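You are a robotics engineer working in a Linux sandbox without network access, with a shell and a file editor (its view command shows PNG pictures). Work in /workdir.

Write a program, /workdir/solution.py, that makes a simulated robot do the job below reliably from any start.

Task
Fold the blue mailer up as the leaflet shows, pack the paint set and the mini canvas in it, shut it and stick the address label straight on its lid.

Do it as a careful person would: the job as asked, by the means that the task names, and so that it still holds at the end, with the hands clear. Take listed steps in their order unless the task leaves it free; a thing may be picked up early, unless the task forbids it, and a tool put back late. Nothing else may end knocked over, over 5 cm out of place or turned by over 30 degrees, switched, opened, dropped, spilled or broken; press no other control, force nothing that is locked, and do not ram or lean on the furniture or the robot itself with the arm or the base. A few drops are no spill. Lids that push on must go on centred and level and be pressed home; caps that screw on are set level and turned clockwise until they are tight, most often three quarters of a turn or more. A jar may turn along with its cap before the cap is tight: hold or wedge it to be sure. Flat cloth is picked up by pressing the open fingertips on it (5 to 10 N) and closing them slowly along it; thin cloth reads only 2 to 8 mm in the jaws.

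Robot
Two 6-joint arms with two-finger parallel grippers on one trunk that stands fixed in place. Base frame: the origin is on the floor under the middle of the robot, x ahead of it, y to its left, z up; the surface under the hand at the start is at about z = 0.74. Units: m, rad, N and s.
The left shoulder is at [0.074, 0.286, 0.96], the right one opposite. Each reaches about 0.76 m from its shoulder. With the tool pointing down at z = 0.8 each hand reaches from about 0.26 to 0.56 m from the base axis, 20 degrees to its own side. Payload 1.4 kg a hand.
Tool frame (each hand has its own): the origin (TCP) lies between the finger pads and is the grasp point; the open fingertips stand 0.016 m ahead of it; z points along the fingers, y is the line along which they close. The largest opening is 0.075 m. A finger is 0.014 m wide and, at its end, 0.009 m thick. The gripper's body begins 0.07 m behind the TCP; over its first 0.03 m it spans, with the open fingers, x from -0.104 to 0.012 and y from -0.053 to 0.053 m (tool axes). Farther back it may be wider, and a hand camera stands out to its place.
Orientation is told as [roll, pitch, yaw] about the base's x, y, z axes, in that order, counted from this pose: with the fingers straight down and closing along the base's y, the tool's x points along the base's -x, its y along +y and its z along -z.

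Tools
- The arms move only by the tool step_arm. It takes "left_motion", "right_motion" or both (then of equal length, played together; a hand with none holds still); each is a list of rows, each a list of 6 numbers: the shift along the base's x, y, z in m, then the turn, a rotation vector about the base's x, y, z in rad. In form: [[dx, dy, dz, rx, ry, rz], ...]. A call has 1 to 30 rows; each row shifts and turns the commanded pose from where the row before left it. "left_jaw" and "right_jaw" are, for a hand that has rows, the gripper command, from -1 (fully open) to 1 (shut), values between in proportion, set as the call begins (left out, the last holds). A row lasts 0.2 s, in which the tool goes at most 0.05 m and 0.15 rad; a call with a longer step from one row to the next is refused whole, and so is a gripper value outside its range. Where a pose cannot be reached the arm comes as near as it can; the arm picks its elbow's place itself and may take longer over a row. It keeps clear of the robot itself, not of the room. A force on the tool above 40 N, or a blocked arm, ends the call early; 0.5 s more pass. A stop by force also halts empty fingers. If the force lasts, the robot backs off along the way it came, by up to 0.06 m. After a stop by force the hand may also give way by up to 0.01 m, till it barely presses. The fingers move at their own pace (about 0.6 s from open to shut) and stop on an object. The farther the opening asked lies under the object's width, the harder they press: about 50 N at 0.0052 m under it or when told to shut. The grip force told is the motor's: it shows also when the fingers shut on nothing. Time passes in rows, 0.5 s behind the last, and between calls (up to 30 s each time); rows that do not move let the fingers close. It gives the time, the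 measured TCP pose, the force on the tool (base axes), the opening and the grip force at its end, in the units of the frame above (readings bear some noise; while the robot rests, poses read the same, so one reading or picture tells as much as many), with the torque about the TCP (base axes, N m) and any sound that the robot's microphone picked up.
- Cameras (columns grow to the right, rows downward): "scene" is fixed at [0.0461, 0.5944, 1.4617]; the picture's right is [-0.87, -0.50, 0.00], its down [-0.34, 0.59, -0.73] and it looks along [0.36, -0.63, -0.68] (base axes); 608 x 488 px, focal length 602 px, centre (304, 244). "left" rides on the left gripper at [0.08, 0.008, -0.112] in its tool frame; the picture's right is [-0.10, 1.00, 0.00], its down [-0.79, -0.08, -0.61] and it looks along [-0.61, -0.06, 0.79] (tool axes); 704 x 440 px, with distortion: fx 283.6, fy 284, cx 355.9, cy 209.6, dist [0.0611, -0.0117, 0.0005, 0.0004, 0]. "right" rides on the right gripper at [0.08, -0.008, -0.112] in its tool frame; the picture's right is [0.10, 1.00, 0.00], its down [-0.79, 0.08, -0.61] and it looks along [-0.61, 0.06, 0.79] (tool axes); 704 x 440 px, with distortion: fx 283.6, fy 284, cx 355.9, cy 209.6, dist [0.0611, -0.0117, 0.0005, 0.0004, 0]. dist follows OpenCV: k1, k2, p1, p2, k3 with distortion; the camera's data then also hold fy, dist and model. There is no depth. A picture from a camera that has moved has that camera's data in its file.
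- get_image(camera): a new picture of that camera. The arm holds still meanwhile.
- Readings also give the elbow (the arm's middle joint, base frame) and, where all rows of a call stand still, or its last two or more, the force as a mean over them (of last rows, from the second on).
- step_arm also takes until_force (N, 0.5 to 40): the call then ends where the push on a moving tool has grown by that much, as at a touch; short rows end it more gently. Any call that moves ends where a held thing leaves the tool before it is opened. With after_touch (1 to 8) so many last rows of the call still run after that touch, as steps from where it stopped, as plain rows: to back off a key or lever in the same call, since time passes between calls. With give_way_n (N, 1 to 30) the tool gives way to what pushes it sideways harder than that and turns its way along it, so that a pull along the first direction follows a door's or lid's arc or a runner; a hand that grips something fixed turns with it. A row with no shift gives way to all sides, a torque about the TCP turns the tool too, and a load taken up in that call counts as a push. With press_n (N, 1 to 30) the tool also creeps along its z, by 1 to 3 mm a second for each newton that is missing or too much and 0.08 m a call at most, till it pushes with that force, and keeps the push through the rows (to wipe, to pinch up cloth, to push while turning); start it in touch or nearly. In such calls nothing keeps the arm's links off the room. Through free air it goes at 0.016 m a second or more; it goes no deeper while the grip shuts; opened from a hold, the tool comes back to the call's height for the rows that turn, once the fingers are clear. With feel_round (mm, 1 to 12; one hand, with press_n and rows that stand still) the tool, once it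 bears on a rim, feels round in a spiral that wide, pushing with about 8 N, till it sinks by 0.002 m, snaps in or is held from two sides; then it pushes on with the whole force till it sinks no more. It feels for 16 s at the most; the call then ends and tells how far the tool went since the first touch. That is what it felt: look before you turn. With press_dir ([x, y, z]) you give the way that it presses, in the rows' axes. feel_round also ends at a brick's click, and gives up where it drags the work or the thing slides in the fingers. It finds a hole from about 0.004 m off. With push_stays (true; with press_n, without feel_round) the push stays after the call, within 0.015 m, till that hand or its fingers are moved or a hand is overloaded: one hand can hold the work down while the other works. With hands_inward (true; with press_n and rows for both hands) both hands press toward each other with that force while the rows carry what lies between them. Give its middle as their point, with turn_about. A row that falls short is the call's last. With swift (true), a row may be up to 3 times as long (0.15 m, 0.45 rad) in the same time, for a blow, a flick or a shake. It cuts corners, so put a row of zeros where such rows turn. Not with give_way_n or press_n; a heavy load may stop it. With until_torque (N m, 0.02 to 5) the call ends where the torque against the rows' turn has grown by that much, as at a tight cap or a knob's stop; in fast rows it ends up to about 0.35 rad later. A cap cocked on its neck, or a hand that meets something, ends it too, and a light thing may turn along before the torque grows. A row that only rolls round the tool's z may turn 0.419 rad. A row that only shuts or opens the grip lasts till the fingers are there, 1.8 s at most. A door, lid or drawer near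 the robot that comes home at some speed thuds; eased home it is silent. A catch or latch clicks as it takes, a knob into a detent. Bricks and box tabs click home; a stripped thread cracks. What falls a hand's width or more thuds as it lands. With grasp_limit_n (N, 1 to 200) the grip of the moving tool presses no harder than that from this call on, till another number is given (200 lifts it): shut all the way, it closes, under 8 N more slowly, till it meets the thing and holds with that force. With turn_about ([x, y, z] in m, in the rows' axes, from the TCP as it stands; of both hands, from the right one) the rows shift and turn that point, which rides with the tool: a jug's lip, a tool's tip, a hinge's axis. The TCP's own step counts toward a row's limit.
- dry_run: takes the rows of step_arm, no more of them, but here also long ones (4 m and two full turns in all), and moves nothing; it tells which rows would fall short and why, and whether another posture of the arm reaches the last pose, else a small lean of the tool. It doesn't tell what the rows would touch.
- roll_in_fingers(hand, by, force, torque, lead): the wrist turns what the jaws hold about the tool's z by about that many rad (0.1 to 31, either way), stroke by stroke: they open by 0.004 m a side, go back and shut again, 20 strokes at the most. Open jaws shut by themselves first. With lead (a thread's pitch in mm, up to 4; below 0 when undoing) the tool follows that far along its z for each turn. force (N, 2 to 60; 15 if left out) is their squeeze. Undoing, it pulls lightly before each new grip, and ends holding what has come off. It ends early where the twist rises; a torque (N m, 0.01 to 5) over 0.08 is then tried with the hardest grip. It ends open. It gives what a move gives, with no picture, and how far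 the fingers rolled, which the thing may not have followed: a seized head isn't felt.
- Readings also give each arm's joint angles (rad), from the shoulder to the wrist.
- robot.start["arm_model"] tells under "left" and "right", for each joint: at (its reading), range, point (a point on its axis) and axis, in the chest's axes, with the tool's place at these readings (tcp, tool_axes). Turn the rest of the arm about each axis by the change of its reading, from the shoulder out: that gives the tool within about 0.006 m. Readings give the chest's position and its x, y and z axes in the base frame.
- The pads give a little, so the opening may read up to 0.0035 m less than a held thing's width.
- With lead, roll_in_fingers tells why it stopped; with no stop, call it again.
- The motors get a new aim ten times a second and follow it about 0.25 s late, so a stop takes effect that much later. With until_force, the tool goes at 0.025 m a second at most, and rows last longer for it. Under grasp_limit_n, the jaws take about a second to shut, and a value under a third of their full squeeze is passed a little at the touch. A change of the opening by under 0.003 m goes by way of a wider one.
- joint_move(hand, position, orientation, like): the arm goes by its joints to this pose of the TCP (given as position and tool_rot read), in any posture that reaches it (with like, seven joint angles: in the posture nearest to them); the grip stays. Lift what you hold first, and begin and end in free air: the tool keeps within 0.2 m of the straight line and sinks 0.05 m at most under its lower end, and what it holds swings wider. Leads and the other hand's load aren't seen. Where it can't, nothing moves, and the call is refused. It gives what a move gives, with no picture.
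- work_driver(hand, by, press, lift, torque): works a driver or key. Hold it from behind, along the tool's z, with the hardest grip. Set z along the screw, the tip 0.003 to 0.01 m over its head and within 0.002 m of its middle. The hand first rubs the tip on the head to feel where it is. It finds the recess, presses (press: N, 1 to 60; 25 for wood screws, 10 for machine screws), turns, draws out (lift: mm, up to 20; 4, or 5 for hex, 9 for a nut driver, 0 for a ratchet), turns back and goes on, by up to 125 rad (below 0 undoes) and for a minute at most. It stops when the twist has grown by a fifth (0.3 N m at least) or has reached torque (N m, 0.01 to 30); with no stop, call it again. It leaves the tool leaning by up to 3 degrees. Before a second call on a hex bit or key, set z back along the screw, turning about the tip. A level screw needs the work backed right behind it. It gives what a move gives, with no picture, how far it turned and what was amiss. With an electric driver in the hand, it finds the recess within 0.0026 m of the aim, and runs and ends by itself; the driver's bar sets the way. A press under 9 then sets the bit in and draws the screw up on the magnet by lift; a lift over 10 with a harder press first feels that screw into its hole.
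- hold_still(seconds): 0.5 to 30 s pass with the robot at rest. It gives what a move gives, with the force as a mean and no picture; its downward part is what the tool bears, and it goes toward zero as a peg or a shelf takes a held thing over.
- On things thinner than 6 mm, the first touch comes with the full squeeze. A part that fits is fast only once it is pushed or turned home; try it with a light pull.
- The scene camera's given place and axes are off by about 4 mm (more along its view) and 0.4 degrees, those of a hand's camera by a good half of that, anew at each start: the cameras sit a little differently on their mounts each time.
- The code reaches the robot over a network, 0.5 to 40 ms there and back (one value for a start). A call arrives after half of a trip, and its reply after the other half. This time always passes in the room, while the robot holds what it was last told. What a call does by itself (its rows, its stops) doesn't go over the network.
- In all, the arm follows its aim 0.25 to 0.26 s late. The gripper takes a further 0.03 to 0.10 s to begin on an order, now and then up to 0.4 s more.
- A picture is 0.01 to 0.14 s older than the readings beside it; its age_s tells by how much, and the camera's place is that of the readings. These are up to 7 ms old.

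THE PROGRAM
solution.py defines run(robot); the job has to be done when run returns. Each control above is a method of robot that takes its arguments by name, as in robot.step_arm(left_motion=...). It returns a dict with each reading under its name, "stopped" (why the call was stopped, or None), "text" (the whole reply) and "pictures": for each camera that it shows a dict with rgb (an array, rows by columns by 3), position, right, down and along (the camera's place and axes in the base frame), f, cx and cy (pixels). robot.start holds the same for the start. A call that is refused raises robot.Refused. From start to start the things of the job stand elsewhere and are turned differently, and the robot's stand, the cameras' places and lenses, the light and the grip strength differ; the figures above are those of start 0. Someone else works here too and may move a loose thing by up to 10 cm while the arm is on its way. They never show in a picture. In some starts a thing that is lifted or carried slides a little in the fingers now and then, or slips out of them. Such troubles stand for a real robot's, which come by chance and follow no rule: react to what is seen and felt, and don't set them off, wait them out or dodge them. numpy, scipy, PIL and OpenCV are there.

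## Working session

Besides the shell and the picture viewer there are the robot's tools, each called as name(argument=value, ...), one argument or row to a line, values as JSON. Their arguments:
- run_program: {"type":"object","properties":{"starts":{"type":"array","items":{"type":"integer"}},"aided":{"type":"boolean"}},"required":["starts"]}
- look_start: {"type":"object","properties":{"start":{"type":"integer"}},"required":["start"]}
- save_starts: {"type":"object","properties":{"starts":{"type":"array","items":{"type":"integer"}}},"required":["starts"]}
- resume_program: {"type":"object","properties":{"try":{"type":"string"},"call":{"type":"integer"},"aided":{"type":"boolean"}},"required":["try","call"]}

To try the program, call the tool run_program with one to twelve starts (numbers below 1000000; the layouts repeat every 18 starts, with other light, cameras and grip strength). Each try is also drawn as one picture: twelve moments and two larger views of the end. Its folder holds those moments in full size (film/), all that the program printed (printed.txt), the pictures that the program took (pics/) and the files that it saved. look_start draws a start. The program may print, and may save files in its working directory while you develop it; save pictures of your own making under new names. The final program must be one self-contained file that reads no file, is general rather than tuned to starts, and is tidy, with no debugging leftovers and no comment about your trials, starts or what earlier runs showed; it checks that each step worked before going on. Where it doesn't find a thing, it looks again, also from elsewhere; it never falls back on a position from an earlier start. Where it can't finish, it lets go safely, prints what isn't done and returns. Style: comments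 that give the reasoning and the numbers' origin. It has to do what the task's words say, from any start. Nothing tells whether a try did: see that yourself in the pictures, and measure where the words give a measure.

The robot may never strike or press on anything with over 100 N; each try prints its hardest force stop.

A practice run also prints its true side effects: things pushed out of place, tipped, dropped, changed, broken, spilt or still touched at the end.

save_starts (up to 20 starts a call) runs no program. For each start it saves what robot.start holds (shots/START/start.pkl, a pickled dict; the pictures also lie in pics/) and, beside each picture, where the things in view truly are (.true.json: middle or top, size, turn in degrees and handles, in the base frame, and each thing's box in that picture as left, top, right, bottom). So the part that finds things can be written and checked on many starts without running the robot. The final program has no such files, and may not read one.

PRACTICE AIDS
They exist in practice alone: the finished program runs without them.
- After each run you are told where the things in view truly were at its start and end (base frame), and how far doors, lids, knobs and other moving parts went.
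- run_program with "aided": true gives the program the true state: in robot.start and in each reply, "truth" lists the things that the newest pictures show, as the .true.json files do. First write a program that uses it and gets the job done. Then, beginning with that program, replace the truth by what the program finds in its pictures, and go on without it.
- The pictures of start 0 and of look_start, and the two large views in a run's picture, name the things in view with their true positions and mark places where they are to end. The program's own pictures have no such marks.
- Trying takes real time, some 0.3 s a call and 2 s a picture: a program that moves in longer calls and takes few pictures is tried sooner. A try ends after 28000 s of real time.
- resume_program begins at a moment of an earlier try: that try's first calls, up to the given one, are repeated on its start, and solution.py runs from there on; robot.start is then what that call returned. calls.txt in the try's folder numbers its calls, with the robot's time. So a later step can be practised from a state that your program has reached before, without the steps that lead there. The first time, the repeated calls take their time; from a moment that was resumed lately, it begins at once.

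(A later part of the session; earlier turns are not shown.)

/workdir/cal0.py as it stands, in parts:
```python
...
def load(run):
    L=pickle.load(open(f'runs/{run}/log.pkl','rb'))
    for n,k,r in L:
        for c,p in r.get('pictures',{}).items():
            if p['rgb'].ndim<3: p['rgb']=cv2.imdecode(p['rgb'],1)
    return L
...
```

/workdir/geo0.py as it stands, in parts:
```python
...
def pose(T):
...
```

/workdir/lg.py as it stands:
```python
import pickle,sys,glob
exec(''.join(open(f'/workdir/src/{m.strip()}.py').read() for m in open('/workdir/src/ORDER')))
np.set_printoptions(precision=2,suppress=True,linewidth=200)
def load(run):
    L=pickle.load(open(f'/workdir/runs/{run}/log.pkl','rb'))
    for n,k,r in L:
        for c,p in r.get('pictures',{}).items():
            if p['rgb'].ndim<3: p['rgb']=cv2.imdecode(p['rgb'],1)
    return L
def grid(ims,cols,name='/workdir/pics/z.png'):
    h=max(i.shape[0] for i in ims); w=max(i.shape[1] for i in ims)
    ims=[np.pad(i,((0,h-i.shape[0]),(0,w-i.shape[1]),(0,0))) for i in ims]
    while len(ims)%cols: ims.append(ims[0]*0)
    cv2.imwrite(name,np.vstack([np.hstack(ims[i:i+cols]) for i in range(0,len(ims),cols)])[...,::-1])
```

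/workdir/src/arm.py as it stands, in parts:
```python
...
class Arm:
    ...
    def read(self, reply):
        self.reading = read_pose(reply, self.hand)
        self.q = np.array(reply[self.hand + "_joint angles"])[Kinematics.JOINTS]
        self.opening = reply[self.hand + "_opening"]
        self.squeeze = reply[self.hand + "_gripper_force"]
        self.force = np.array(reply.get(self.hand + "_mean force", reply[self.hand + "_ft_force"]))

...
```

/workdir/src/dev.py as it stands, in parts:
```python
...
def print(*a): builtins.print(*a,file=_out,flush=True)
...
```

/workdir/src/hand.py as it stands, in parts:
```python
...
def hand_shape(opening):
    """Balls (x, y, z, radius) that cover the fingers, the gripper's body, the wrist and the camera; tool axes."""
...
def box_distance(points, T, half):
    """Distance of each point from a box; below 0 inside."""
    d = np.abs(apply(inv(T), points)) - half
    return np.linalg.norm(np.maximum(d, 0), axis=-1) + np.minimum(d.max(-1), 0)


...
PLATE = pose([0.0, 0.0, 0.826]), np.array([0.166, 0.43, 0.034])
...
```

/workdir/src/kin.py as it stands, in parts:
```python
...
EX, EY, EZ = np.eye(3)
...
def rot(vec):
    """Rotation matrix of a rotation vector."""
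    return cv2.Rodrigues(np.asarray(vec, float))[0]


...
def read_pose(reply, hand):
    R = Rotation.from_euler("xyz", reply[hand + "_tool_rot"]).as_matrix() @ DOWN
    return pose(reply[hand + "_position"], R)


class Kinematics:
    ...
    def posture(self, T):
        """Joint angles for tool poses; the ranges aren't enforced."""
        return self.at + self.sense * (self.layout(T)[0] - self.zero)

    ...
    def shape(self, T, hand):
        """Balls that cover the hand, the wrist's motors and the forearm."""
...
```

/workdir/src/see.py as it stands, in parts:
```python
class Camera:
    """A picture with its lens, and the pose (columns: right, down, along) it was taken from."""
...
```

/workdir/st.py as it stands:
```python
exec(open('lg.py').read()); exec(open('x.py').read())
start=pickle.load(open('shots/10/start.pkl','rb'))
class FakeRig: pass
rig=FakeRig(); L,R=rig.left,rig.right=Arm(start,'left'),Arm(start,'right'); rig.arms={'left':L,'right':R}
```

run_program(
  starts=[2,4,5,11,12,14],
  aided=true,
)

```text
start 2: the program ran to its end; ended at 70 s after 68 calls; force stops 0; side effects: none; picture: runs/073_start2/film.png
truly, at the start (base frame, m): blue mailer middle [0.362, -0.122, 0.742], turned -110.0 degrees; paint set middle [0.399, -0.403, 0.749], turned 56.0 degrees; blue mailer inside top [0.365, -0.123, 0.743], turned -110.0 degrees; mini canvas middle [0.26, -0.441, 0.748], turned -75.0 degrees; address label middle [0.471, 0.217, 0.815], turned -59.0 degrees; blue mailer right inner wall middle [0.298, -0.293, 0.742], turned to -0.0 degrees (shut 90.0, open 0.0); blue mailer left front ear middle [0.326, 0.004, 0.742], turned to -0.0 degrees (shut 90.0, open 0.0); blue mailer right wall top middle [0.309, -0.263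, 0.742], turned to -0.0 degrees (shut 90.0, open 0.0); blue mailer front wall middle [0.288, -0.095, 0.742], turned to -0.0 degrees (shut 90.0, open 0.0); blue mailer right outer wall middle [0.32, -0.233, 0.742], turned to -0.0 degrees (shut 90.0, open 0.0); blue mailer right back ear middle [0.397, -0.248, 0.742], turned to -0.0 degrees (shut 90.0, open 0.0); blue mailer left outer wall middle [0.403, -0.011, 0.742], turned to -0.0 degrees (shut 90.0, open 0.0); blue mailer right front ear middle [0.252, -0.195, 0.742], turned to -0.0 degrees (shut 90.0, open 0.0); blue mailer left wall top middle [0.414, 0.019, 0.742], turned to -0.0 degrees (shut 90.0, open 0.0); blue mailer left inner wall middle [0.425, 0.049, 0.742], turned to -0.0 degrees (shut 90.0, open 0.0); easel cheek middle [0.331, -0.558, 0.827], turned -90.0 degrees
truly, at the end (base frame, m): blue mailer middle [0.362, -0.122, 0.742], turned -110.0 degrees; paint set middle [0.399, -0.403, 0.749], turned 56.0 degrees; blue mailer inside top [0.365, -0.123, 0.743], turned -110.0 degrees; mini canvas middle [0.26, -0.441, 0.748], turned -75.0 degrees; easel cheek middle [0.331, -0.558, 0.827], turned -90.0 degrees; easel cheek middle [0.331, -0.6, 0.827], turned -90.0 degrees; blue mailer right inner wall middle [0.298, -0.293, 0.742], turned to -0.0 degrees (shut 90.0, open 0.0); blue mailer right wall top middle [0.309, -0.263, 0.742], turned to -0.0 degrees (shut 90.0, open 0.0); easel parts holder middle [0.33, -0.6, 0.749], turned -90.0 degrees; blue mailer right outer wall middle [0.32, -0.233, 0.742], turned to -0.0 degrees (shut 90.0, open 0.0); cross bar middle [0.33, -0.642, 0.764], turned 0.0 degrees; blue mailer right back ear middle [0.397, -0.248, 0.742], turned to -0.0 degrees (shut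 90.0, open 0.0); blue mailer right front ear middle [0.252, -0.195, 0.742], turned to -0.0 degrees (shut 90.0, open 0.0); blue mailer right lid wing middle [0.473, -0.268, 0.742], turned to -0.0 degrees (shut 90.0, open 0.0); label feeder middle [0.512, 0.242, 0.777], turned -59.0 degrees; blue mailer front wall middle [0.288, -0.095, 0.742], turned to -0.0 degrees (shut 90.0, open 0.0)
truly, parts that move: blue mailer right inner wall turns from 90 (shut) to 0 (open) degrees: -0 at the start, -0 to -0 on the way, -0 at the end; blue mailer left front ear turns from 90 (shut) to 0 (open) degrees: -0 at the start, -0 to -0 on the way, -0 at the end; blue mailer right wall top turns from 90 (shut) to 0 (open) degrees: -0 at the start, -0 to -0 on the way, -0 at the end; blue mailer front wall turns from 90 (shut) to 0 (open) degrees: -0 at the start, -0 to -0 on the way, -0 at the end; blue mailer right outer wall turns from 90 (shut) to 0 (open) degrees: -0 at the start, -0 to -0 on the way, -0 at the end; blue mailer right back ear turns from 90 (shut) to 0 (open) degrees: -0 at the start, -0 to -0 on the way, -0 at the end; blue mailer left outer wall turns from 90 (shut) to 0 (open) degrees: -0 at the start, -0 to -0 on the way, -0 at the end; blue mailer right front ear turns from 90 (shut) to 0 (open) degrees: -0 at the start, -0 to -0 on the way, -0 at the end

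start 4: the program ran to its end; ended at 25 s after 26 calls; force stops 0; side effects: none; picture: runs/073_start4/film.png
truly, at the start (base frame, m): blue mailer middle [0.295, -0.082, 0.741], turned -79.0 degrees; paint set middle [0.488, -0.398, 0.749], turned -180.0 degrees; blue mailer inside top [0.298, -0.081, 0.743], turned -79.0 degrees; mini canvas middle [0.471, -0.295, 0.748], turned 128.0 degrees; address label middle [0.465, 0.283, 0.815], turned -108.0 degrees; blue mailer left outer wall middle [0.273, 0.034, 0.741], turned to -0.0 degrees (shut 90.0, open 0.0); blue mailer left wall top middle [0.267, 0.066, 0.741], turned to -0.0 degrees (shut 90.0, open 0.0); blue mailer left inner wall middle [0.261, 0.098, 0.741], turned to -0.0 degrees (shut 90.0, open 0.0); blue mailer left back ear middle [0.351, 0.037, 0.741], turned to 0.0 degrees (shut 90.0, open 0.0); blue mailer left front ear middle [0.199, 0.009, 0.741], turned to -0.0 degrees (shut 90.0, open 0.0); easel cheek middle [0.331, -0.508, 0.827], turned -90.0 degrees; easel cheek middle [0.331, -0.55, 0.827], turned -90.0 degrees; blue mailer back wall middle [0.372, -0.068, 0.741], turned to -0.0 degrees (shut 90.0, open 0.0); blue mailer front wall middle [0.218, -0.096, 0.741], turned to 0.0 degrees (shut 90.0, open 0.0); blue mailer left lid wing middle [0.429, 0.043, 0.741], turned to 0.0 degrees (shut 90.0, open 0.0); cross bar middle [0.33, -0.592, 0.764], turned 0.0 degrees
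truly, at the end (base frame, m): blue mailer middle [0.295, -0.082, 0.741], turned -79.0 degrees; paint set middle [0.488, -0.398, 0.749], turned -180.0 degrees; blue mailer inside top [0.298, -0.081, 0.743], turned -79.0 degrees; mini canvas middle [0.471, -0.295, 0.748], turned 128.0 degrees; address label middle [0.465, 0.283, 0.815], turned -108.0 degrees; blue mailer left inner wall middle [0.261, 0.098, 0.741], turned to -0.0 degrees (shut 90.0, open 0.0); blue mailer left wall top middle [0.267, 0.066, 0.741], turned to -0.0 degrees (shut 90.0, open 0.0); easel cheek middle [0.331, -0.508, 0.827], turned -90.0 degrees; blue mailer left outer wall middle [0.273, 0.034, 0.741], turned to -0.0 degrees (shut 90.0, open 0.0); easel cheek middle [0.331, -0.55, 0.827], turned -90.0 degrees; blue mailer left front ear middle [0.199, 0.009, 0.741], turned to -0.0 degrees (shut 90.0, open 0.0); blue mailer left back ear middle [0.351, 0.037, 0.741], turned to 0.0 degrees (shut 90.0, open 0.0); easel parts holder middle [0.33, -0.55, 0.749], turned -90.0 degrees; cross bar middle [0.33, -0.592, 0.764], turned 0.0 degrees; blue mailer left lid wing middle [0.429, 0.043, 0.741], turned to 0.0 degrees (shut 90.0, open 0.0); blue mailer right inner wall middle [0.328, -0.262, 0.741], turned to -0.0 degrees (shut 90.0, open 0.0)
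truly, parts that move: blue mailer left outer wall turns from 90 (shut) to 0 (open) degrees: -0 at the start, -0 to -0 on the way, -0 at the end; blue mailer left wall top turns from 90 (shut) to 0 (open) degrees: -0 at the start, -0 to -0 on the way, -0 at the end; blue mailer left inner wall turns from 90 (shut) to 0 (open) degrees: -0 at the start, -0 to -0 on the way, -0 at the end; blue mailer left back ear turns from 90 (shut) to 0 (open) degrees: 0 at the start, 0 to 0 on the way, 0 at the end; blue mailer left front ear turns from 90 (shut) to 0 (open) degrees: -0 at the start, -0 to -0 on the way, -0 at the end; blue mailer back wall turns from 90 (shut) to 0 (open) degrees: -0 at the start, -0 to -0 on the way, -0 at the end; blue mailer front wall turns from 90 (shut) to 0 (open) degrees: 0 at the start, 0 to 0 on the way, 0 at the end; blue mailer left lid wing turns from 90 (shut) to 0 (open) degrees: 0 at the start, 0 to 0 on the way, 0 at the end
EXC

start 5: the program ran to its end; ended at 67 s after 66 calls; force stops 0; side effects: none; picture: runs/073_start5/film.png
truly, at the start (base frame, m): blue mailer middle [0.421, 0.09, 0.741], turned -123.0 degrees; paint set middle [0.453, -0.285, 0.749], turned 134.0 degrees; blue mailer inside top [0.425, 0.088, 0.743], turned -123.0 degrees; mini canvas middle [0.441, -0.152, 0.748], turned 21.0 degrees; address label middle [0.399, 0.395, 0.815], turned -87.0 degrees; blue mailer right inner wall middle [0.322, -0.063, 0.741], turned to -0.0 degrees (shut 90.0, open 0.0); blue mailer right wall top middle [0.34, -0.036, 0.741], turned to -0.0 degrees (shut 90.0, open 0.0); blue mailer right outer wall middle [0.358, -0.009, 0.741], turned to -0.0 degrees (shut 90.0, open 0.0); blue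 mailer right back ear middle [0.429, -0.041, 0.741], turned to 0.0 degrees (shut 90.0, open 0.0); blue mailer right front ear middle [0.299, 0.043, 0.741], turned to -0.0 degrees (shut 90.0, open 0.0); blue mailer right lid wing middle [0.499, -0.076, 0.741], turned to 0.0 degrees (shut 90.0, open 0.0); blue mailer front wall middle [0.356, 0.133, 0.741], turned to 0.0 degrees (shut 90.0, open 0.0); blue mailer left front ear middle [0.414, 0.221, 0.741], turned to -0.0 degrees (shut 90.0, open 0.0); blue mailer back wall middle [0.488, 0.048, 0.741], turned to -0.0 degrees (shut 90.0, open 0.0); blue mailer lid middle [0.552, 0.006, 0.741], turned to -0.0 degrees (shut 90.0, open 0.0); blue mailer left outer wall middle [0.485, 0.19, 0.741], turned to -0.0 degrees (shut 90.0, open 0.0)
truly, at the end (base frame, m): blue mailer middle [0.421, 0.09, 0.741], turned -123.0 degrees; paint set middle [0.453, -0.285, 0.749], turned 134.0 degrees; blue mailer inside top [0.425, 0.088, 0.743], turned -123.0 degrees; mini canvas middle [0.441, -0.152, 0.748], turned 21.0 degrees; address label middle [0.399, 0.395, 0.815], turned -87.0 degrees; easel cheek middle [0.431, -0.408, 0.827], turned -90.0 degrees; easel cheek middle [0.431, -0.45, 0.827], turned -90.0 degrees; label feeder middle [0.447, 0.397, 0.777], turned -87.0 degrees; cross bar middle [0.43, -0.492, 0.764], turned 0.0 degrees; easel parts holder middle [0.43, -0.45, 0.749], turned -90.0 degrees; blue mailer left front ear middle [0.414, 0.221, 0.741], turned to -0.0 degrees (shut 90.0, open 0.0); easel foot middle [0.425, -0.635, 0.752], turned -90.0 degrees; blue mailer front wall middle [0.356, 0.133, 0.741], turned to 0.0 degrees (shut 90.0, open 0.0); blue mailer left inner wall middle [0.521, 0.244, 0.741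], turned to -0.0 degrees (shut 90.0, open 0.0); blue mailer left wall top middle [0.503, 0.217, 0.741], turned to -0.0 degrees (shut 90.0, open 0.0); blue mailer left outer wall middle [0.485, 0.19, 0.741], turned to -0.0 degrees (shut 90.0, open 0.0)
truly, parts that move: blue mailer right inner wall turns from 90 (shut) to 0 (open) degrees: -0 at the start, -0 to -0 on the way, -0 at the end; blue mailer right wall top turns from 90 (shut) to 0 (open) degrees: -0 at the start, -0 to -0 on the way, -0 at the end; blue mailer right outer wall turns from 90 (shut) to 0 (open) degrees: -0 at the start, -0 to -0 on the way, -0 at the end; blue mailer right back ear turns from 90 (shut) to 0 (open) degrees: 0 at the start, 0 to 0 on the way, 0 at the end; blue mailer right front ear turns from 90 (shut) to 0 (open) degrees: -0 at the start, -0 to -0 on the way, -0 at the end; blue mailer right lid wing turns from 90 (shut) to 0 (open) degrees: 0 at the start, 0 to 0 on the way, 0 at the end; blue mailer front wall turns from 90 (shut) to 0 (open) degrees: 0 at the start, 0 to 0 on the way, 0 at the end; blue mailer left front ear turns from 90 (shut) to 0 (open) degrees: -0 at the start, -0 to -0 on the way, -0 at the end

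start 11: the program ran to its end; ended at 70 s after 70 calls; force stops 0; side effects: none; picture: runs/073_start11/film.png
truly, at the start (base frame, m): blue mailer middle [0.225, -0.173, 0.741], turned -91.0 degrees; paint set middle [0.339, -0.382, 0.749], turned -135.0 degrees; blue mailer inside top [0.229, -0.174, 0.743], turned -91.0 degrees; mini canvas middle [0.452, -0.282, 0.75], turned 59.0 degrees; address label middle [0.352, 0.23, 0.815], turned -88.0 degrees; blue mailer right outer wall middle [0.224, -0.291, 0.741], turned to 0.0 degrees (shut 90.0, open 0.0); blue mailer right wall top middle [0.223, -0.324, 0.741], turned to -0.0 degrees (shut 90.0, open 0.0); blue mailer right back ear middle [0.301, -0.281, 0.741], turned to 0.0 degrees (shut 90.0, open 0.0); blue mailer right inner wall middle [0.223, -0.356, 0.741], turned to -0.0 degrees (shut 90.0, open 0.0); blue mailer left back ear middle [0.303, -0.068, 0.741], turned to 0.0 degrees (shut 90.0, open 0.0); blue mailer left wall top middle [0.227, -0.023, 0.741], turned to -0.0 degrees (shut 90.0, open 0.0); blue mailer left outer wall middle [0.226, -0.055, 0.741], turned to -0.0 degrees (shut 90.0, open 0.0); blue mailer left inner wall middle [0.227, 0.009, 0.741], turned to -0.0 degrees (shut 90.0, open 0.0); blue mailer right front ear middle [0.147, -0.279, 0.741], turned to 0.0 degrees (shut 90.0, open 0.0); blue mailer right lid wing middle [0.379, -0.274, 0.741], turned to 0.0 degrees (shut 90.0, open 0.0); blue mailer back wall middle [0.304, -0.174, 0.741], turned to -0.0 degrees (shut 90.0, open 0.0)
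truly, at the end (base frame, m): blue mailer middle [0.225, -0.173, 0.741], turned -91.0 degrees; paint set middle [0.339, -0.382, 0.749], turned -135.0 degrees; blue mailer inside top [0.229, -0.174, 0.743], turned -91.0 degrees; mini canvas middle [0.452, -0.282, 0.75], turned 59.0 degrees; address label middle [0.352, 0.23, 0.815], turned -88.0 degrees; easel cheek middle [0.281, -0.558, 0.827], turned -90.0 degrees; blue mailer right inner wall middle [0.223, -0.356, 0.741], turned to -0.0 degrees (shut 90.0, open 0.0); easel cheek middle [0.281, -0.6, 0.827], turned -90.0 degrees; blue mailer right wall top middle [0.223, -0.324, 0.741], turned to -0.0 degrees (shut 90.0, open 0.0); blue mailer right outer wall middle [0.224, -0.291, 0.741], turned to 0.0 degrees (shut 90.0, open 0.0); blue mailer right back ear middle [0.301, -0.281, 0.741], turned to 0.0 degrees (shut 90.0, open 0.0); easel parts holder middle [0.28, -0.6, 0.749], turned -90.0 degrees; blue mailer right front ear middle [0.147, -0.279, 0.741], turned to 0.0 degrees (shut 90.0, open 0.0); blue mailer right lid wing middle [0.379, -0.274, 0.741], turned to 0.0 degrees (shut 90.0, open 0.0); cross bar middle [0.28, -0.642, 0.764], turned 0.0 degrees; label feeder middle [0.4, 0.232, 0.777], turned -88.0 degrees
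truly, parts that move: blue mailer right outer wall turns from 90 (shut) to 0 (open) degrees: 0 at the start, 0 to 0 on the way, 0 at the end; blue mailer right wall top turns from 90 (shut) to 0 (open) degrees: -0 at the start, -0 to -0 on the way, -0 at the end; blue mailer right back ear turns from 90 (shut) to 0 (open) degrees: 0 at the start, 0 to 0 on the way, 0 at the end; blue mailer right inner wall turns from 90 (shut) to 0 (open) degrees: -0 at the start, -0 to -0 on the way, -0 at the end; blue mailer left back ear turns from 90 (shut) to 0 (open) degrees: 0 at the start, 0 to 0 on the way, 0 at the end; blue mailer left wall top turns from 90 (shut) to 0 (open) degrees: -0 at the start, -0 to -0 on the way, -0 at the end; blue mailer left outer wall turns from 90 (shut) to 0 (open) degrees: -0 at the start, -0 to -0 on the way, -0 at the end; blue mailer left inner wall turns from 90 (shut) to 0 (open) degrees: -0 at the start, -0 to -0 on the way, -0 at the end

start 12: the program ran to its end; ended at 69 s after 70 calls; force stops 0; side effects: none; picture: runs/073_start12/film.png
truly, at the start (base frame, m): blue mailer middle [0.473, -0.049, 0.742], turned 106.0 degrees; paint set middle [0.436, -0.34, 0.749], turned 56.0 degrees; blue mailer inside top [0.469, -0.05, 0.743], turned 106.0 degrees; mini canvas middle [0.66, -0.36, 0.748], turned -158.0 degrees; address label middle [0.543, 0.231, 0.815], turned -91.0 degrees; blue mailer right lid wing middle [0.296, 0.003, 0.742], turned to -0.0 degrees (shut 90.0, open 0.0); blue mailer right back ear middle [0.37, 0.032, 0.742], turned to -0.0 degrees (shut 90.0, open 0.0); easel cheek middle [0.431, -0.558, 0.827], turned -90.0 degrees; blue mailer lid middle [0.323, -0.092, 0.742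], turned to -0.1 degrees (shut 90.0, open 0.0); easel cheek middle [0.431, -0.6, 0.827], turned -90.0 degrees; blue mailer tuck flap middle [0.253, -0.112, 0.741], turned to -0.0 degrees (shut 90.0, open 0.0); blue mailer right wall top middle [0.431, 0.096, 0.742], turned to -0.0 degrees (shut 90.0, open 0.0); blue mailer right inner wall middle [0.423, 0.127, 0.742], turned to -0.0 degrees (shut 90.0, open 0.0); blue mailer right outer wall middle [0.44, 0.064, 0.742], turned to 0.0 degrees (shut 90.0, open 0.0); blue mailer back wall middle [0.397, -0.071, 0.742], turned to -0.1 degrees (shut 90.0, open 0.0); easel parts holder middle [0.43, -0.6, 0.749], turned -90.0 degrees
truly, at the end (base frame, m): blue mailer middle [0.473, -0.049, 0.742], turned 106.0 degrees; paint set middle [0.436, -0.34, 0.749], turned 56.0 degrees; blue mailer inside top [0.469, -0.05, 0.743], turned 106.0 degrees; mini canvas middle [0.66, -0.36, 0.748], turned -158.0 degrees; address label middle [0.543, 0.231, 0.815], turned -91.0 degrees; easel cheek middle [0.431, -0.558, 0.827], turned -90.0 degrees; easel cheek middle [0.431, -0.6, 0.827], turned -90.0 degrees; easel parts holder middle [0.43, -0.6, 0.749], turned -90.0 degrees; blue mailer left lid wing middle [0.351, -0.186, 0.742], turned to 0.0 degrees (shut 90.0, open 0.0); cross bar middle [0.43, -0.642, 0.764], turned 0.0 degrees; blue mailer left back ear middle [0.428, -0.172, 0.742], turned to 0.0 degrees (shut 90.0, open 0.0); blue mailer tuck flap middle [0.253, -0.112, 0.741], turned to -0.0 degrees (shut 90.0, open 0.0); blue mailer left inner wall middle [0.523, -0.225, 0.742], turned to -0.0 degrees (shut 90.0, open 0.0); blue mailer right inner wall middle [0.423, 0.127, 0.742], turned to -0.0 degrees (shut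 90.0, open 0.0); blue mailer lid middle [0.323, -0.092, 0.742], turned to -0.1 degrees (shut 90.0, open 0.0); blue mailer left wall top middle [0.514, -0.194, 0.742], turned to -0.0 degrees (shut 90.0, open 0.0)
truly, parts that move: blue mailer right lid wing turns from 90 (shut) to 0 (open) degrees: -0 at the start, -0 to -0 on the way, -0 at the end; blue mailer right back ear turns from 90 (shut) to 0 (open) degrees: -0 at the start, -0 to -0 on the way, -0 at the end; blue mailer lid turns from 90 (shut) to 0 (open) degrees: -0.1 at the start, -0.1 to -0.1 on the way, -0.1 at the end; blue mailer tuck flap turns from 90 (shut) to 0 (open) degrees: -0 at the start, -0 to -0 on the way, -0 at the end; blue mailer right wall top turns from 90 (shut) to 0 (open) degrees: -0 at the start, -0 to -0 on the way, -0 at the end; blue mailer right inner wall turns from 90 (shut) to 0 (open) degrees: -0 at the start, -0 to -0 on the way, -0 at the end; blue mailer right outer wall turns from 90 (shut) to 0 (open) degrees: 0 at the start, 0 to 0 on the way, 0 at the end; blue mailer back wall turns from 90 (shut) to 0 (open) degrees: -0.1 at the start, -0.1 to -0.1 on the way, -0.1 at the end

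start 14: the program ran to its end; ended at 25 s after 26 calls; force stops 0; side effects: none; picture: runs/073_start14/film.png
truly, at the start (base frame, m): blue mailer middle [0.22, -0.174, 0.741], turned -87.0 degrees; paint set middle [0.475, -0.437, 0.749], turned -171.0 degrees; blue mailer inside top [0.224, -0.174, 0.743], turned -87.0 degrees; mini canvas middle [0.24, -0.451, 0.748], turned 67.0 degrees; address label middle [0.404, 0.236, 0.815], turned -128.0 degrees; blue mailer left back ear middle [0.292, -0.065, 0.741], turned to 0.0 degrees (shut 90.0, open 0.0); blue mailer left outer wall middle [0.214, -0.057, 0.741], turned to -0.0 degrees (shut 90.0, open 0.0); blue mailer left wall top middle [0.213, -0.024, 0.741], turned to -0.0 degrees (shut 90.0, open 0.0); blue mailer left inner wall middle [0.211, 0.008, 0.741], turned to -0.0 degrees (shut 90.0, open 0.0); blue mailer left lid wing middle [0.37, -0.069, 0.741], turned to 0.0 degrees (shut 90.0, open 0.0); blue mailer back wall middle [0.299, -0.171, 0.741], turned to -0.0 degrees (shut 90.0, open 0.0); blue mailer left front ear middle [0.138, -0.072, 0.741], turned to -0.0 degrees (shut 90.0, open 0.0); blue mailer lid middle [0.375, -0.167, 0.741], turned to -0.0 degrees (shut 90.0, open 0.0); blue mailer right back ear middle [0.302, -0.277, 0.741], turned to 0.0 degrees (shut 90.0, open 0.0); blue mailer right outer wall middle [0.226, -0.292, 0.741], turned to -0.0 degrees (shut 90.0, open 0.0); blue mailer right wall top middle [0.227, -0.325, 0.741], turned to -0.0 degrees (shut 90.0, open 0.0)
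truly, at the end (base frame, m): blue mailer middle [0.22, -0.174, 0.741], turned -87.0 degrees; paint set middle [0.475, -0.437, 0.749], turned -171.0 degrees; blue mailer inside top [0.224, -0.174, 0.743], turned -87.0 degrees; mini canvas middle [0.24, -0.451, 0.748], turned 67.0 degrees; address label middle [0.404, 0.236, 0.815], turned -128.0 degrees; blue mailer left inner wall middle [0.211, 0.008, 0.741], turned to -0.0 degrees (shut 90.0, open 0.0); easel cheek middle [0.281, -0.558, 0.827], turned -90.0 degrees; blue mailer left wall top middle [0.213, -0.024, 0.741], turned to -0.0 degrees (shut 90.0, open 0.0); blue mailer right inner wall middle [0.229, -0.357, 0.741], turned to -0.0 degrees (shut 90.0, open 0.0); easel cheek middle [0.281, -0.6, 0.827], turned -90.0 degrees; blue mailer right wall top middle [0.227, -0.325, 0.741], turned to -0.0 degrees (shut 90.0, open 0.0); label feeder middle [0.442, 0.207, 0.777], turned -128.0 degrees; blue mailer left outer wall middle [0.214, -0.057, 0.741], turned to -0.0 degrees (shut 90.0, open 0.0); blue mailer right outer wall middle [0.226, -0.292, 0.741], turned to -0.0 degrees (shut 90.0, open 0.0); blue mailer left back ear middle [0.292, -0.065, 0.741], turned to 0.0 degrees (shut 90.0, open 0.0); blue mailer right back ear middle [0.302, -0.277, 0.741], turned to 0.0 degrees (shut 90.0, open 0.0)
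truly, parts that move: blue mailer left back ear turns from 90 (shut) to 0 (open) degrees: 0 at the start, 0 to 0 on the way, 0 at the end; blue mailer left outer wall turns from 90 (shut) to 0 (open) degrees: -0 at the start, -0 to -0 on the way, -0 at the end; blue mailer left wall top turns from 90 (shut) to 0 (open) degrees: -0 at the start, -0 to -0 on the way, -0 at the end; blue mailer left inner wall turns from 90 (shut) to 0 (open) degrees: -0 at the start, -0 to -0 on the way, -0 at the end; blue mailer left lid wing turns from 90 (shut) to 0 (open) degrees: 0 at the start, 0 to 0 on the way, 0 at the end; blue mailer back wall turns from 90 (shut) to 0 (open) degrees: -0 at the start, -0 to -0 on the way, -0 at the end; blue mailer left front ear turns from 90 (shut) to 0 (open) degrees: -0 at the start, -0 to -0 on the way, -0 at the end; blue mailer lid turns from 90 (shut) to 0 (open) degrees: -0 at the start, -0 to -0 on the way, -0 at the end
EXC
```

```bash
cd /workdir; ./o
```

```text
## runs/073_start11
calibration 34 35 [1.28 1.57 1.25 1.18 1.46 1.57]
[ 0.22 -0.18] -90.656 [0.225, -0.173, 0.741] -91.0 4.501
left [ 0.01 -0.07 0.03 0.6 0.1 0.61 0. 0.51 -0.25 0.5 1.92 -0.02 0.3 0.13 -0.94 -0.72 -1.35 -0.19 -0.39 1.46 1.17 0.82 0.58]
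right [ 0.08 0.04 -0.27 -0.06 0.47 0.49 0. 0.48 -0.31 -0. 0.39 0.18 -0.46 -0.21 -0.43 0.34 -0.75 -0.01 -0.23 0.24 0.88 -0.72 -0.51]
rss 153
## runs/073_start12
calibration 34 35 [1. 1.18 1.61 1.51 2.1 1.72]
[ 0.47 -0.05] 106.060 [0.473, -0.049, 0.742] 106.0 4.614
left [-0.53 0.2 0.35 0.16 -1.18 -0.37 0. 0.21 -0.65 0.36 0.97 -0.2 0.05 0.52 -0.41 -0.83 -1.38 -0.25 0.68 1.32 0.11 0.26 0.39]
right [ 0.35 0.26 0.16 -0.3 0.84 2.32 0. 0.25 -0.45 0.28 1.09 0.16 -0.23 -0.21 -0.2 0.95 -1.21 -0.59 0.15 -1.31 0.04 -1.04 -0.24]
rss 153
## runs/073_start14
Traceback (most recent call last):
 File "solution.py", line 1766, in run
 try: main(rec)
 File "solution.py", line 1821, in main
 t=time.process_time(); rig=Rig(robot); blank,views=calibrate(rig)
 File "solution.py", line 752, in calibrate
 rig.swing({arm: T})
 File "solution.py", line 503, in swing
 return self.play(paths, jaws)
 File "solution.py", line 469, in play
 raise Trouble(next(line for line in reply["text"].splitlines() if "out of reach" in line))
<run_path>.Trouble: left hand out of reach, approached as far as the arm can: row 9 (row 9: the arm would meet the robot's body; short by 0.011 m and 0.035 rad)
## runs/073_start2
calibration 33 34 [1.71 1.27 1.25 1.09 1.39 1.24]
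[ 0.36 -0.13] -110.356 [0.362, -0.122, 0.742] -110.0 4.504
left [-0.17 -0.05 0. -0.07 -0.54 -0.79 0. 0.19 -0.8 0.07 0.36 0. -0.42 -0.27 -0.51 -0.11 -0.49 -0.9 1.87 -2.05 0.1 -0.09 0.32]
right [ 0.11 0.01 0.3 0.91 0.95 -1.45 0. 0.44 -0.41 -0.14 1.49 -0.13 0.64 0.09 -0.84 1.81 -1.73 -0.68 1.01 0.64 -0.4 -0.25 -0.15]
rss 151
## runs/073_start4
Traceback (most recent call last):
 File "solution.py", line 1766, in run
 try: main(rec)
 File "solution.py", line 1821, in main
 t=time.process_time(); rig=Rig(robot); blank,views=calibrate(rig)
 File "solution.py", line 752, in calibrate
 rig.swing({arm: T})
 File "solution.py", line 503, in swing
 return self.play(paths, jaws)
 File "solution.py", line 469, in play
 raise Trouble(next(line for line in reply["text"].splitlines() if "out of reach" in line))
<run_path>.Trouble: left hand out of reach, approached as far as the arm can: row 10 (row 10: the arm would meet the robot's body; short by 0.025 m and 0.105 rad)
## runs/073_start5
calibration 32 33 [1.24 1.27 1.16 1.36 1.35 1.47]
[0.42 0.09] -122.857 [0.421, 0.09, 0.741] -123.0 4.348
left [-0.02 0.44 -0.09 0.63 0.02 -0.35 0. -0.32 -0.21 -0.22 0.45 0.18 0.62 -0.1 -0.14 0.95 -0.78 0.23 -0.21 -1.67 -0.23 0.11 0.07]
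right [-0.03 -0.2 0.55 -0.92 -0.04 -0.92 0. 0.82 -1.45 0.31 1.46 -0.02 -0.68 -0.01 -0.74 0.81 -1.93 0.17 0.89 -1.64 1.48 -0.22 -0.35]
rss 150
```

```bash
cd /workdir; cat > body.py <<'E'
exec(open('st.py').read())
for run in sys.argv[1:]:
    for d in sorted(glob.glob(f'runs/{run}*')):
        try: Lg=pickle.load(open(d+'/log.pkl','rb'))
        except Exception: continue
        for n,k,r in Lg[1:]:
            for l in r['text'].splitlines():
                if "robot's body" in l:
                    a=L if l.startswith('left') else R; T=read_pose(r,a.hand); B=a.kin.shape(T,hand_shape(r[a.hand+'_opening']))
                    g=box_distance(B[:,:3],*PLATE)-B[:,3]; pole=np.hypot(B[:,0],B[:,1])-B[:,3]
                    base=np.hypot(*(B[:,:2]-a.kin.points[0][:2]).T)-B[:,3]
                    rows=len(k[a.hand+'_motion'])
                    print(d,r['n'],l[-70:],rows,'\n  ',T[:3,3],r[a.hand+'_tool_rot'],r[a.hand+'_joint angles'],'plate',g.min().round(3),g.argmin()-len(B),B[g.argmin()],'pole',pole.min().round(3),B[pole.argmin()],'base',base.min().round(3),B[base.argmin()])
                    q=np.array(k[a.hand+'_motion']); P=read_pose(prev,a.hand)
                    for i,s in enumerate(q):
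                        P=pose(P[:3,3]+s[:3],rot(s[3:])@P[:3,:3]); B=a.kin.shape(P,hand_shape(r[a.hand+'_opening'])); g=box_distance(B[:,:3],*PLATE)-B[:,3]
                        if str(i+1) in re.findall(r'row (\d+)',l): print('     row',i+1,P[:3,3],a.kin.posture(P),g.min().round(3),g.argmin()-len(B),B[g.argmin()],B[-8])
            prev=r
E
python3 body.py 073 063 066 05; python3 -c "
import pickle;s=pickle.load(open('shots/10/start.pkl','rb'));print(s['arm_model']['left'])"
```

```text
runs/073_start14 25 : the arm would meet the robot's body; short by 0.011 m and 0.035 rad) 9 
   [0.23 0.15 0.91] [-0.077, -0.668, -0.714] [0.651, -0.644, 0.0, 2.621, 0.501, 1.454, -0.051] plate 0.053 -164 [0.2  0.12 0.9  0.  ] pole 0.209 [0.16 0.14 0.96 0.  ] base -0.025 [0.07 0.29 1.15 0.04]
{'at': [0.90303, 0.56601, 0.0, 1.18665, 1.38405, 1.56434, 0.89867], 'range': [[-2.58309, 3.01942], [-1.53589, 2.05949], [0.0, 0.0], [0.03491, 3.05433], [-1.53589, 1.53589], [0.03491, 3.10669], [-2.05949, 2.05949]], 'point': [[0.06, 0.3, -0.0409], [0.0724, 0.2843, 0.0], [0.0724, 0.2843, 0.0], [0.16, 0.1731, 0.2228], [0.3159, -0.0246, 0.2375], [0.3406, -0.0559, 0.1637], [0.3161, -0.0252, 0.1282]], 'axis': [[0.0, 0.0, -1.0], [0.7853, 0.6192, 0.0], [0.0, 0.0, 0.0], [0.7853, 0.6192, 0.0], [0.7853, 0.6192, 0.0], [0.6192, -0.7853, 0.005], [0.002, 0.0079, 1.0]], 'slides': [False, False, False, False, False, False, False], 'tcp': [0.2719, -0.026, -0.0027], 'tool_axes': [[-1.0, 0.0044, 0.0019], [0.0044, 1.0, -0.0079], [-0.002, -0.0079, -1.0]]}Traceback (most recent call last):
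  File "/workdir/body.py", line 14, in <module>
    q=np.array(k[a.hand+'_motion']); P=read_pose(prev,a.hand)
                                       ~~~~~~~~~^^^^^^^^^^^^^
  File "<string>", line 108, in read_pose
KeyError: 'left_tool_rot'
```

```bash
cd /workdir; cat > body.py <<'E'
exec(open('st.py').read())
def seg(B,a,b):
    t=np.clip((B[:,:3]-a)@(b-a)/((b-a)@(b-a)),0,1); d=np.linalg.norm(B[:,:3]-a-t[:,None]*(b-a),axis=1)-B[:,3]; return round(d.min(),3),int(d.argmin()-len(B))
def info(a,T,w):
    B=a.kin.shape(T,hand_shape(w)); g=box_distance(B[:,:3],*PLATE)-B[:,3]; s=a.kin.points[0]
    return 'plate',round(g.min(),3),int(g.argmin()-len(B)),B[g.argmin()],'base',seg(B[:-6],s-0.06*EZ,s+0.04*EZ),'upper',seg(B[:-6],s+0.04*EZ,B[-1,:3]),'fore',seg(B[:-14],B[-6,:3],B[-1,:3]),'cam',B[-8]
for run in sys.argv[1:]:
    for d in sorted(glob.glob(f'runs/{run}*')):
        try: Lg=pickle.load(open(d+'/log.pkl','rb'))
        except Exception: continue
        prev=Lg[0][2]
        for n,k,r in Lg[1:]:
            for l in r['text'].splitlines():
                if "robot's body" in l and n=='step_arm':
                    a=L if l.startswith('left') else R; T=read_pose(r,a.hand); w=r[a.hand+'_opening']
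                    print(d,r['n'],l[50:],len(k[a.hand+'_motion']),'\n  ',T[:3,3],r[a.hand+'_joint angles'],*info(a,T,w))
                    q=np.array(k[a.hand+'_motion']); P=read_pose(prev,a.hand)
                    for i,s in enumerate(q):
                        P=pose(P[:3,3]+s[:3],rot(s[3:])@P[:3,:3])
                        if str(i+1) in re.findall(r'row (\d+)',l): print('     row',i+1,P[:3,3],a.kin.posture(P),*info(a,P,w))
            if 'left_position' in r and 'left_tool_rot' in r: prev=r
E
python3 body.py 073 06 05 04| sed 's/np.float64//g'
```

```text
runs/073_start14 25 rm can: row 9 (row 9: the arm would meet the robot's body; short by 0.011 m and 0.035 rad) 9 
   [0.23 0.15 0.91] [0.651, -0.644, 0.0, 2.621, 0.501, 1.454, -0.051] plate 0.053 -164 [0.2  0.12 0.9  0.  ] base ((0.063), -2) upper ((0.064), -2) fore ((0.045), -1) cam [0.12 0.25 0.95 0.02]
     row 9 [0.22 0.16 0.91] [ 0.61 -0.7   2.67  0.5   1.41 -0.12] plate 0.043 -164 [0.19 0.13 0.9  0.  ] base ((0.055), -2) upper ((0.056), -2) fore ((0.045), -1) cam [0.12 0.27 0.94 0.02]
runs/073_start4 25 rm can: row 10 (row 10: the arm would meet the robot's body; short by 0.025 m and 0.105 rad) 10 
   [0.24 0.18 0.92] [0.476, -0.618, 0.0, 2.56, 0.597, 1.375, -0.147] plate 0.069 -164 [0.21 0.14 0.91 0.  ] base ((0.063), -2) upper ((0.063), -2) fore ((0.045), -1) cam [0.13 0.27 0.97 0.02]
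     row 10 [0.22 0.19 0.9 ] [ 0.43 -0.77  2.7   0.58  1.3  -0.27] plate 0.042 -164 [0.19 0.16 0.89 0.  ] base ((0.046), -2) upper ((0.049), -2) fore ((0.045), -1) cam [0.12 0.29 0.94 0.02]
runs/063_start10 422 arm can: row 17 (row 17: the arm would meet the robot's body; short by 0.003 m and 0.122 rad) 24 
   [ 0.25 -0.23  0.85] [0.136, -0.297, 0.0, 2.639, 0.476, 1.316, -0.051] plate 0.053 -8 [ 0.13 -0.29  0.93  0.02] base ((0.057), -2) upper ((0.062), -2) fore ((0.045), -1) cam [ 0.13 -0.29  0.93  0.02]
     row 17 [ 0.25 -0.23  0.85] [ 0.12 -0.27  2.63  0.47  1.31  0.05] plate 0.055 -8 [ 0.13 -0.27  0.93  0.02] base ((0.06), -2) upper ((0.065), -2) fore ((0.045), -1) cam [ 0.13 -0.27  0.93  0.02]
runs/063_start10 426 arm can: row 1 (row 1: the arm would meet the robot's body; short by 0.016 m and 0.0 rad) 5 
   [ 0.25 -0.23  0.85] [0.136, -0.297, 0.0, 2.639, 0.476, 1.316, -0.051] plate 0.053 -8 [ 0.13 -0.29  0.93  0.02] base ((0.057), -2) upper ((0.062), -2) fore ((0.045), -1) cam [ 0.13 -0.29  0.93  0.02]
     row 1 [ 0.24 -0.24  0.86] [ 0.11 -0.36  2.61  0.57  1.31 -0.07] plate 0.061 -86 [ 0.22 -0.22  0.88  0.  ] base ((0.051), -2) upper ((0.053), -2) fore ((0.045), -1) cam [ 0.13 -0.29  0.94  0.02]
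runs/066_start10 173 rm can: row 2 (row 2: the arm would meet the robot's body; short by 0.003 m and 0.017 rad) 9 
   [ 0.28 -0.19  0.82] [1.136, 0.667, 0.0, 1.96, -0.276, 1.768, 1.852] plate 0.032 -8 [ 0.16 -0.19  0.91  0.02] base ((0.379), -9) upper ((0.289), -1) fore ((0.045), -1) cam [ 0.16 -0.19  0.91  0.02]
     row 2 [ 0.28 -0.19  0.82] [ 1.14  0.67  1.96 -0.25  1.77  1.85] plate 0.029 -8 [ 0.16 -0.19  0.91  0.02] base ((0.378), -9) upper ((0.29), -1) fore ((0.045), -1) cam [ 0.16 -0.19  0.91  0.02]
```

```bash
cd /workdir; cat > sv.py <<'E'
exec(open('st.py').read())
def survey(run):
    Lg=load(run); blank,Ts,fix,truth=pickle.load(open(f'runs/{run}/survey.pkl','rb'))
    views=[Camera(p) for n,k,r in Lg[1:] for c,p in r.get('pictures',{}).items()][:len(Ts)]
    for c,(T,h) in zip(views,Ts): c.T=T; c.hand=h
    return blank,views,truth
E
cat > t9.py <<'E'
exec(open('sv.py').read())
ims=[]
for s in (2,5,11,12):
    blank,views,truth=survey(f'073_start{s}')
    R=[v for v in views if v.hand=='right']; Lf=[v for v in views if v.hand=='left']
    ims+=[cv2.resize(v.rgb,None,fx=.66,fy=.66,interpolation=cv2.INTER_AREA) for v in (R[0],R[1],R[2],Lf[1])]
grid(ims,4)
E
python3 t9.py
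```

```text
(no output)
```

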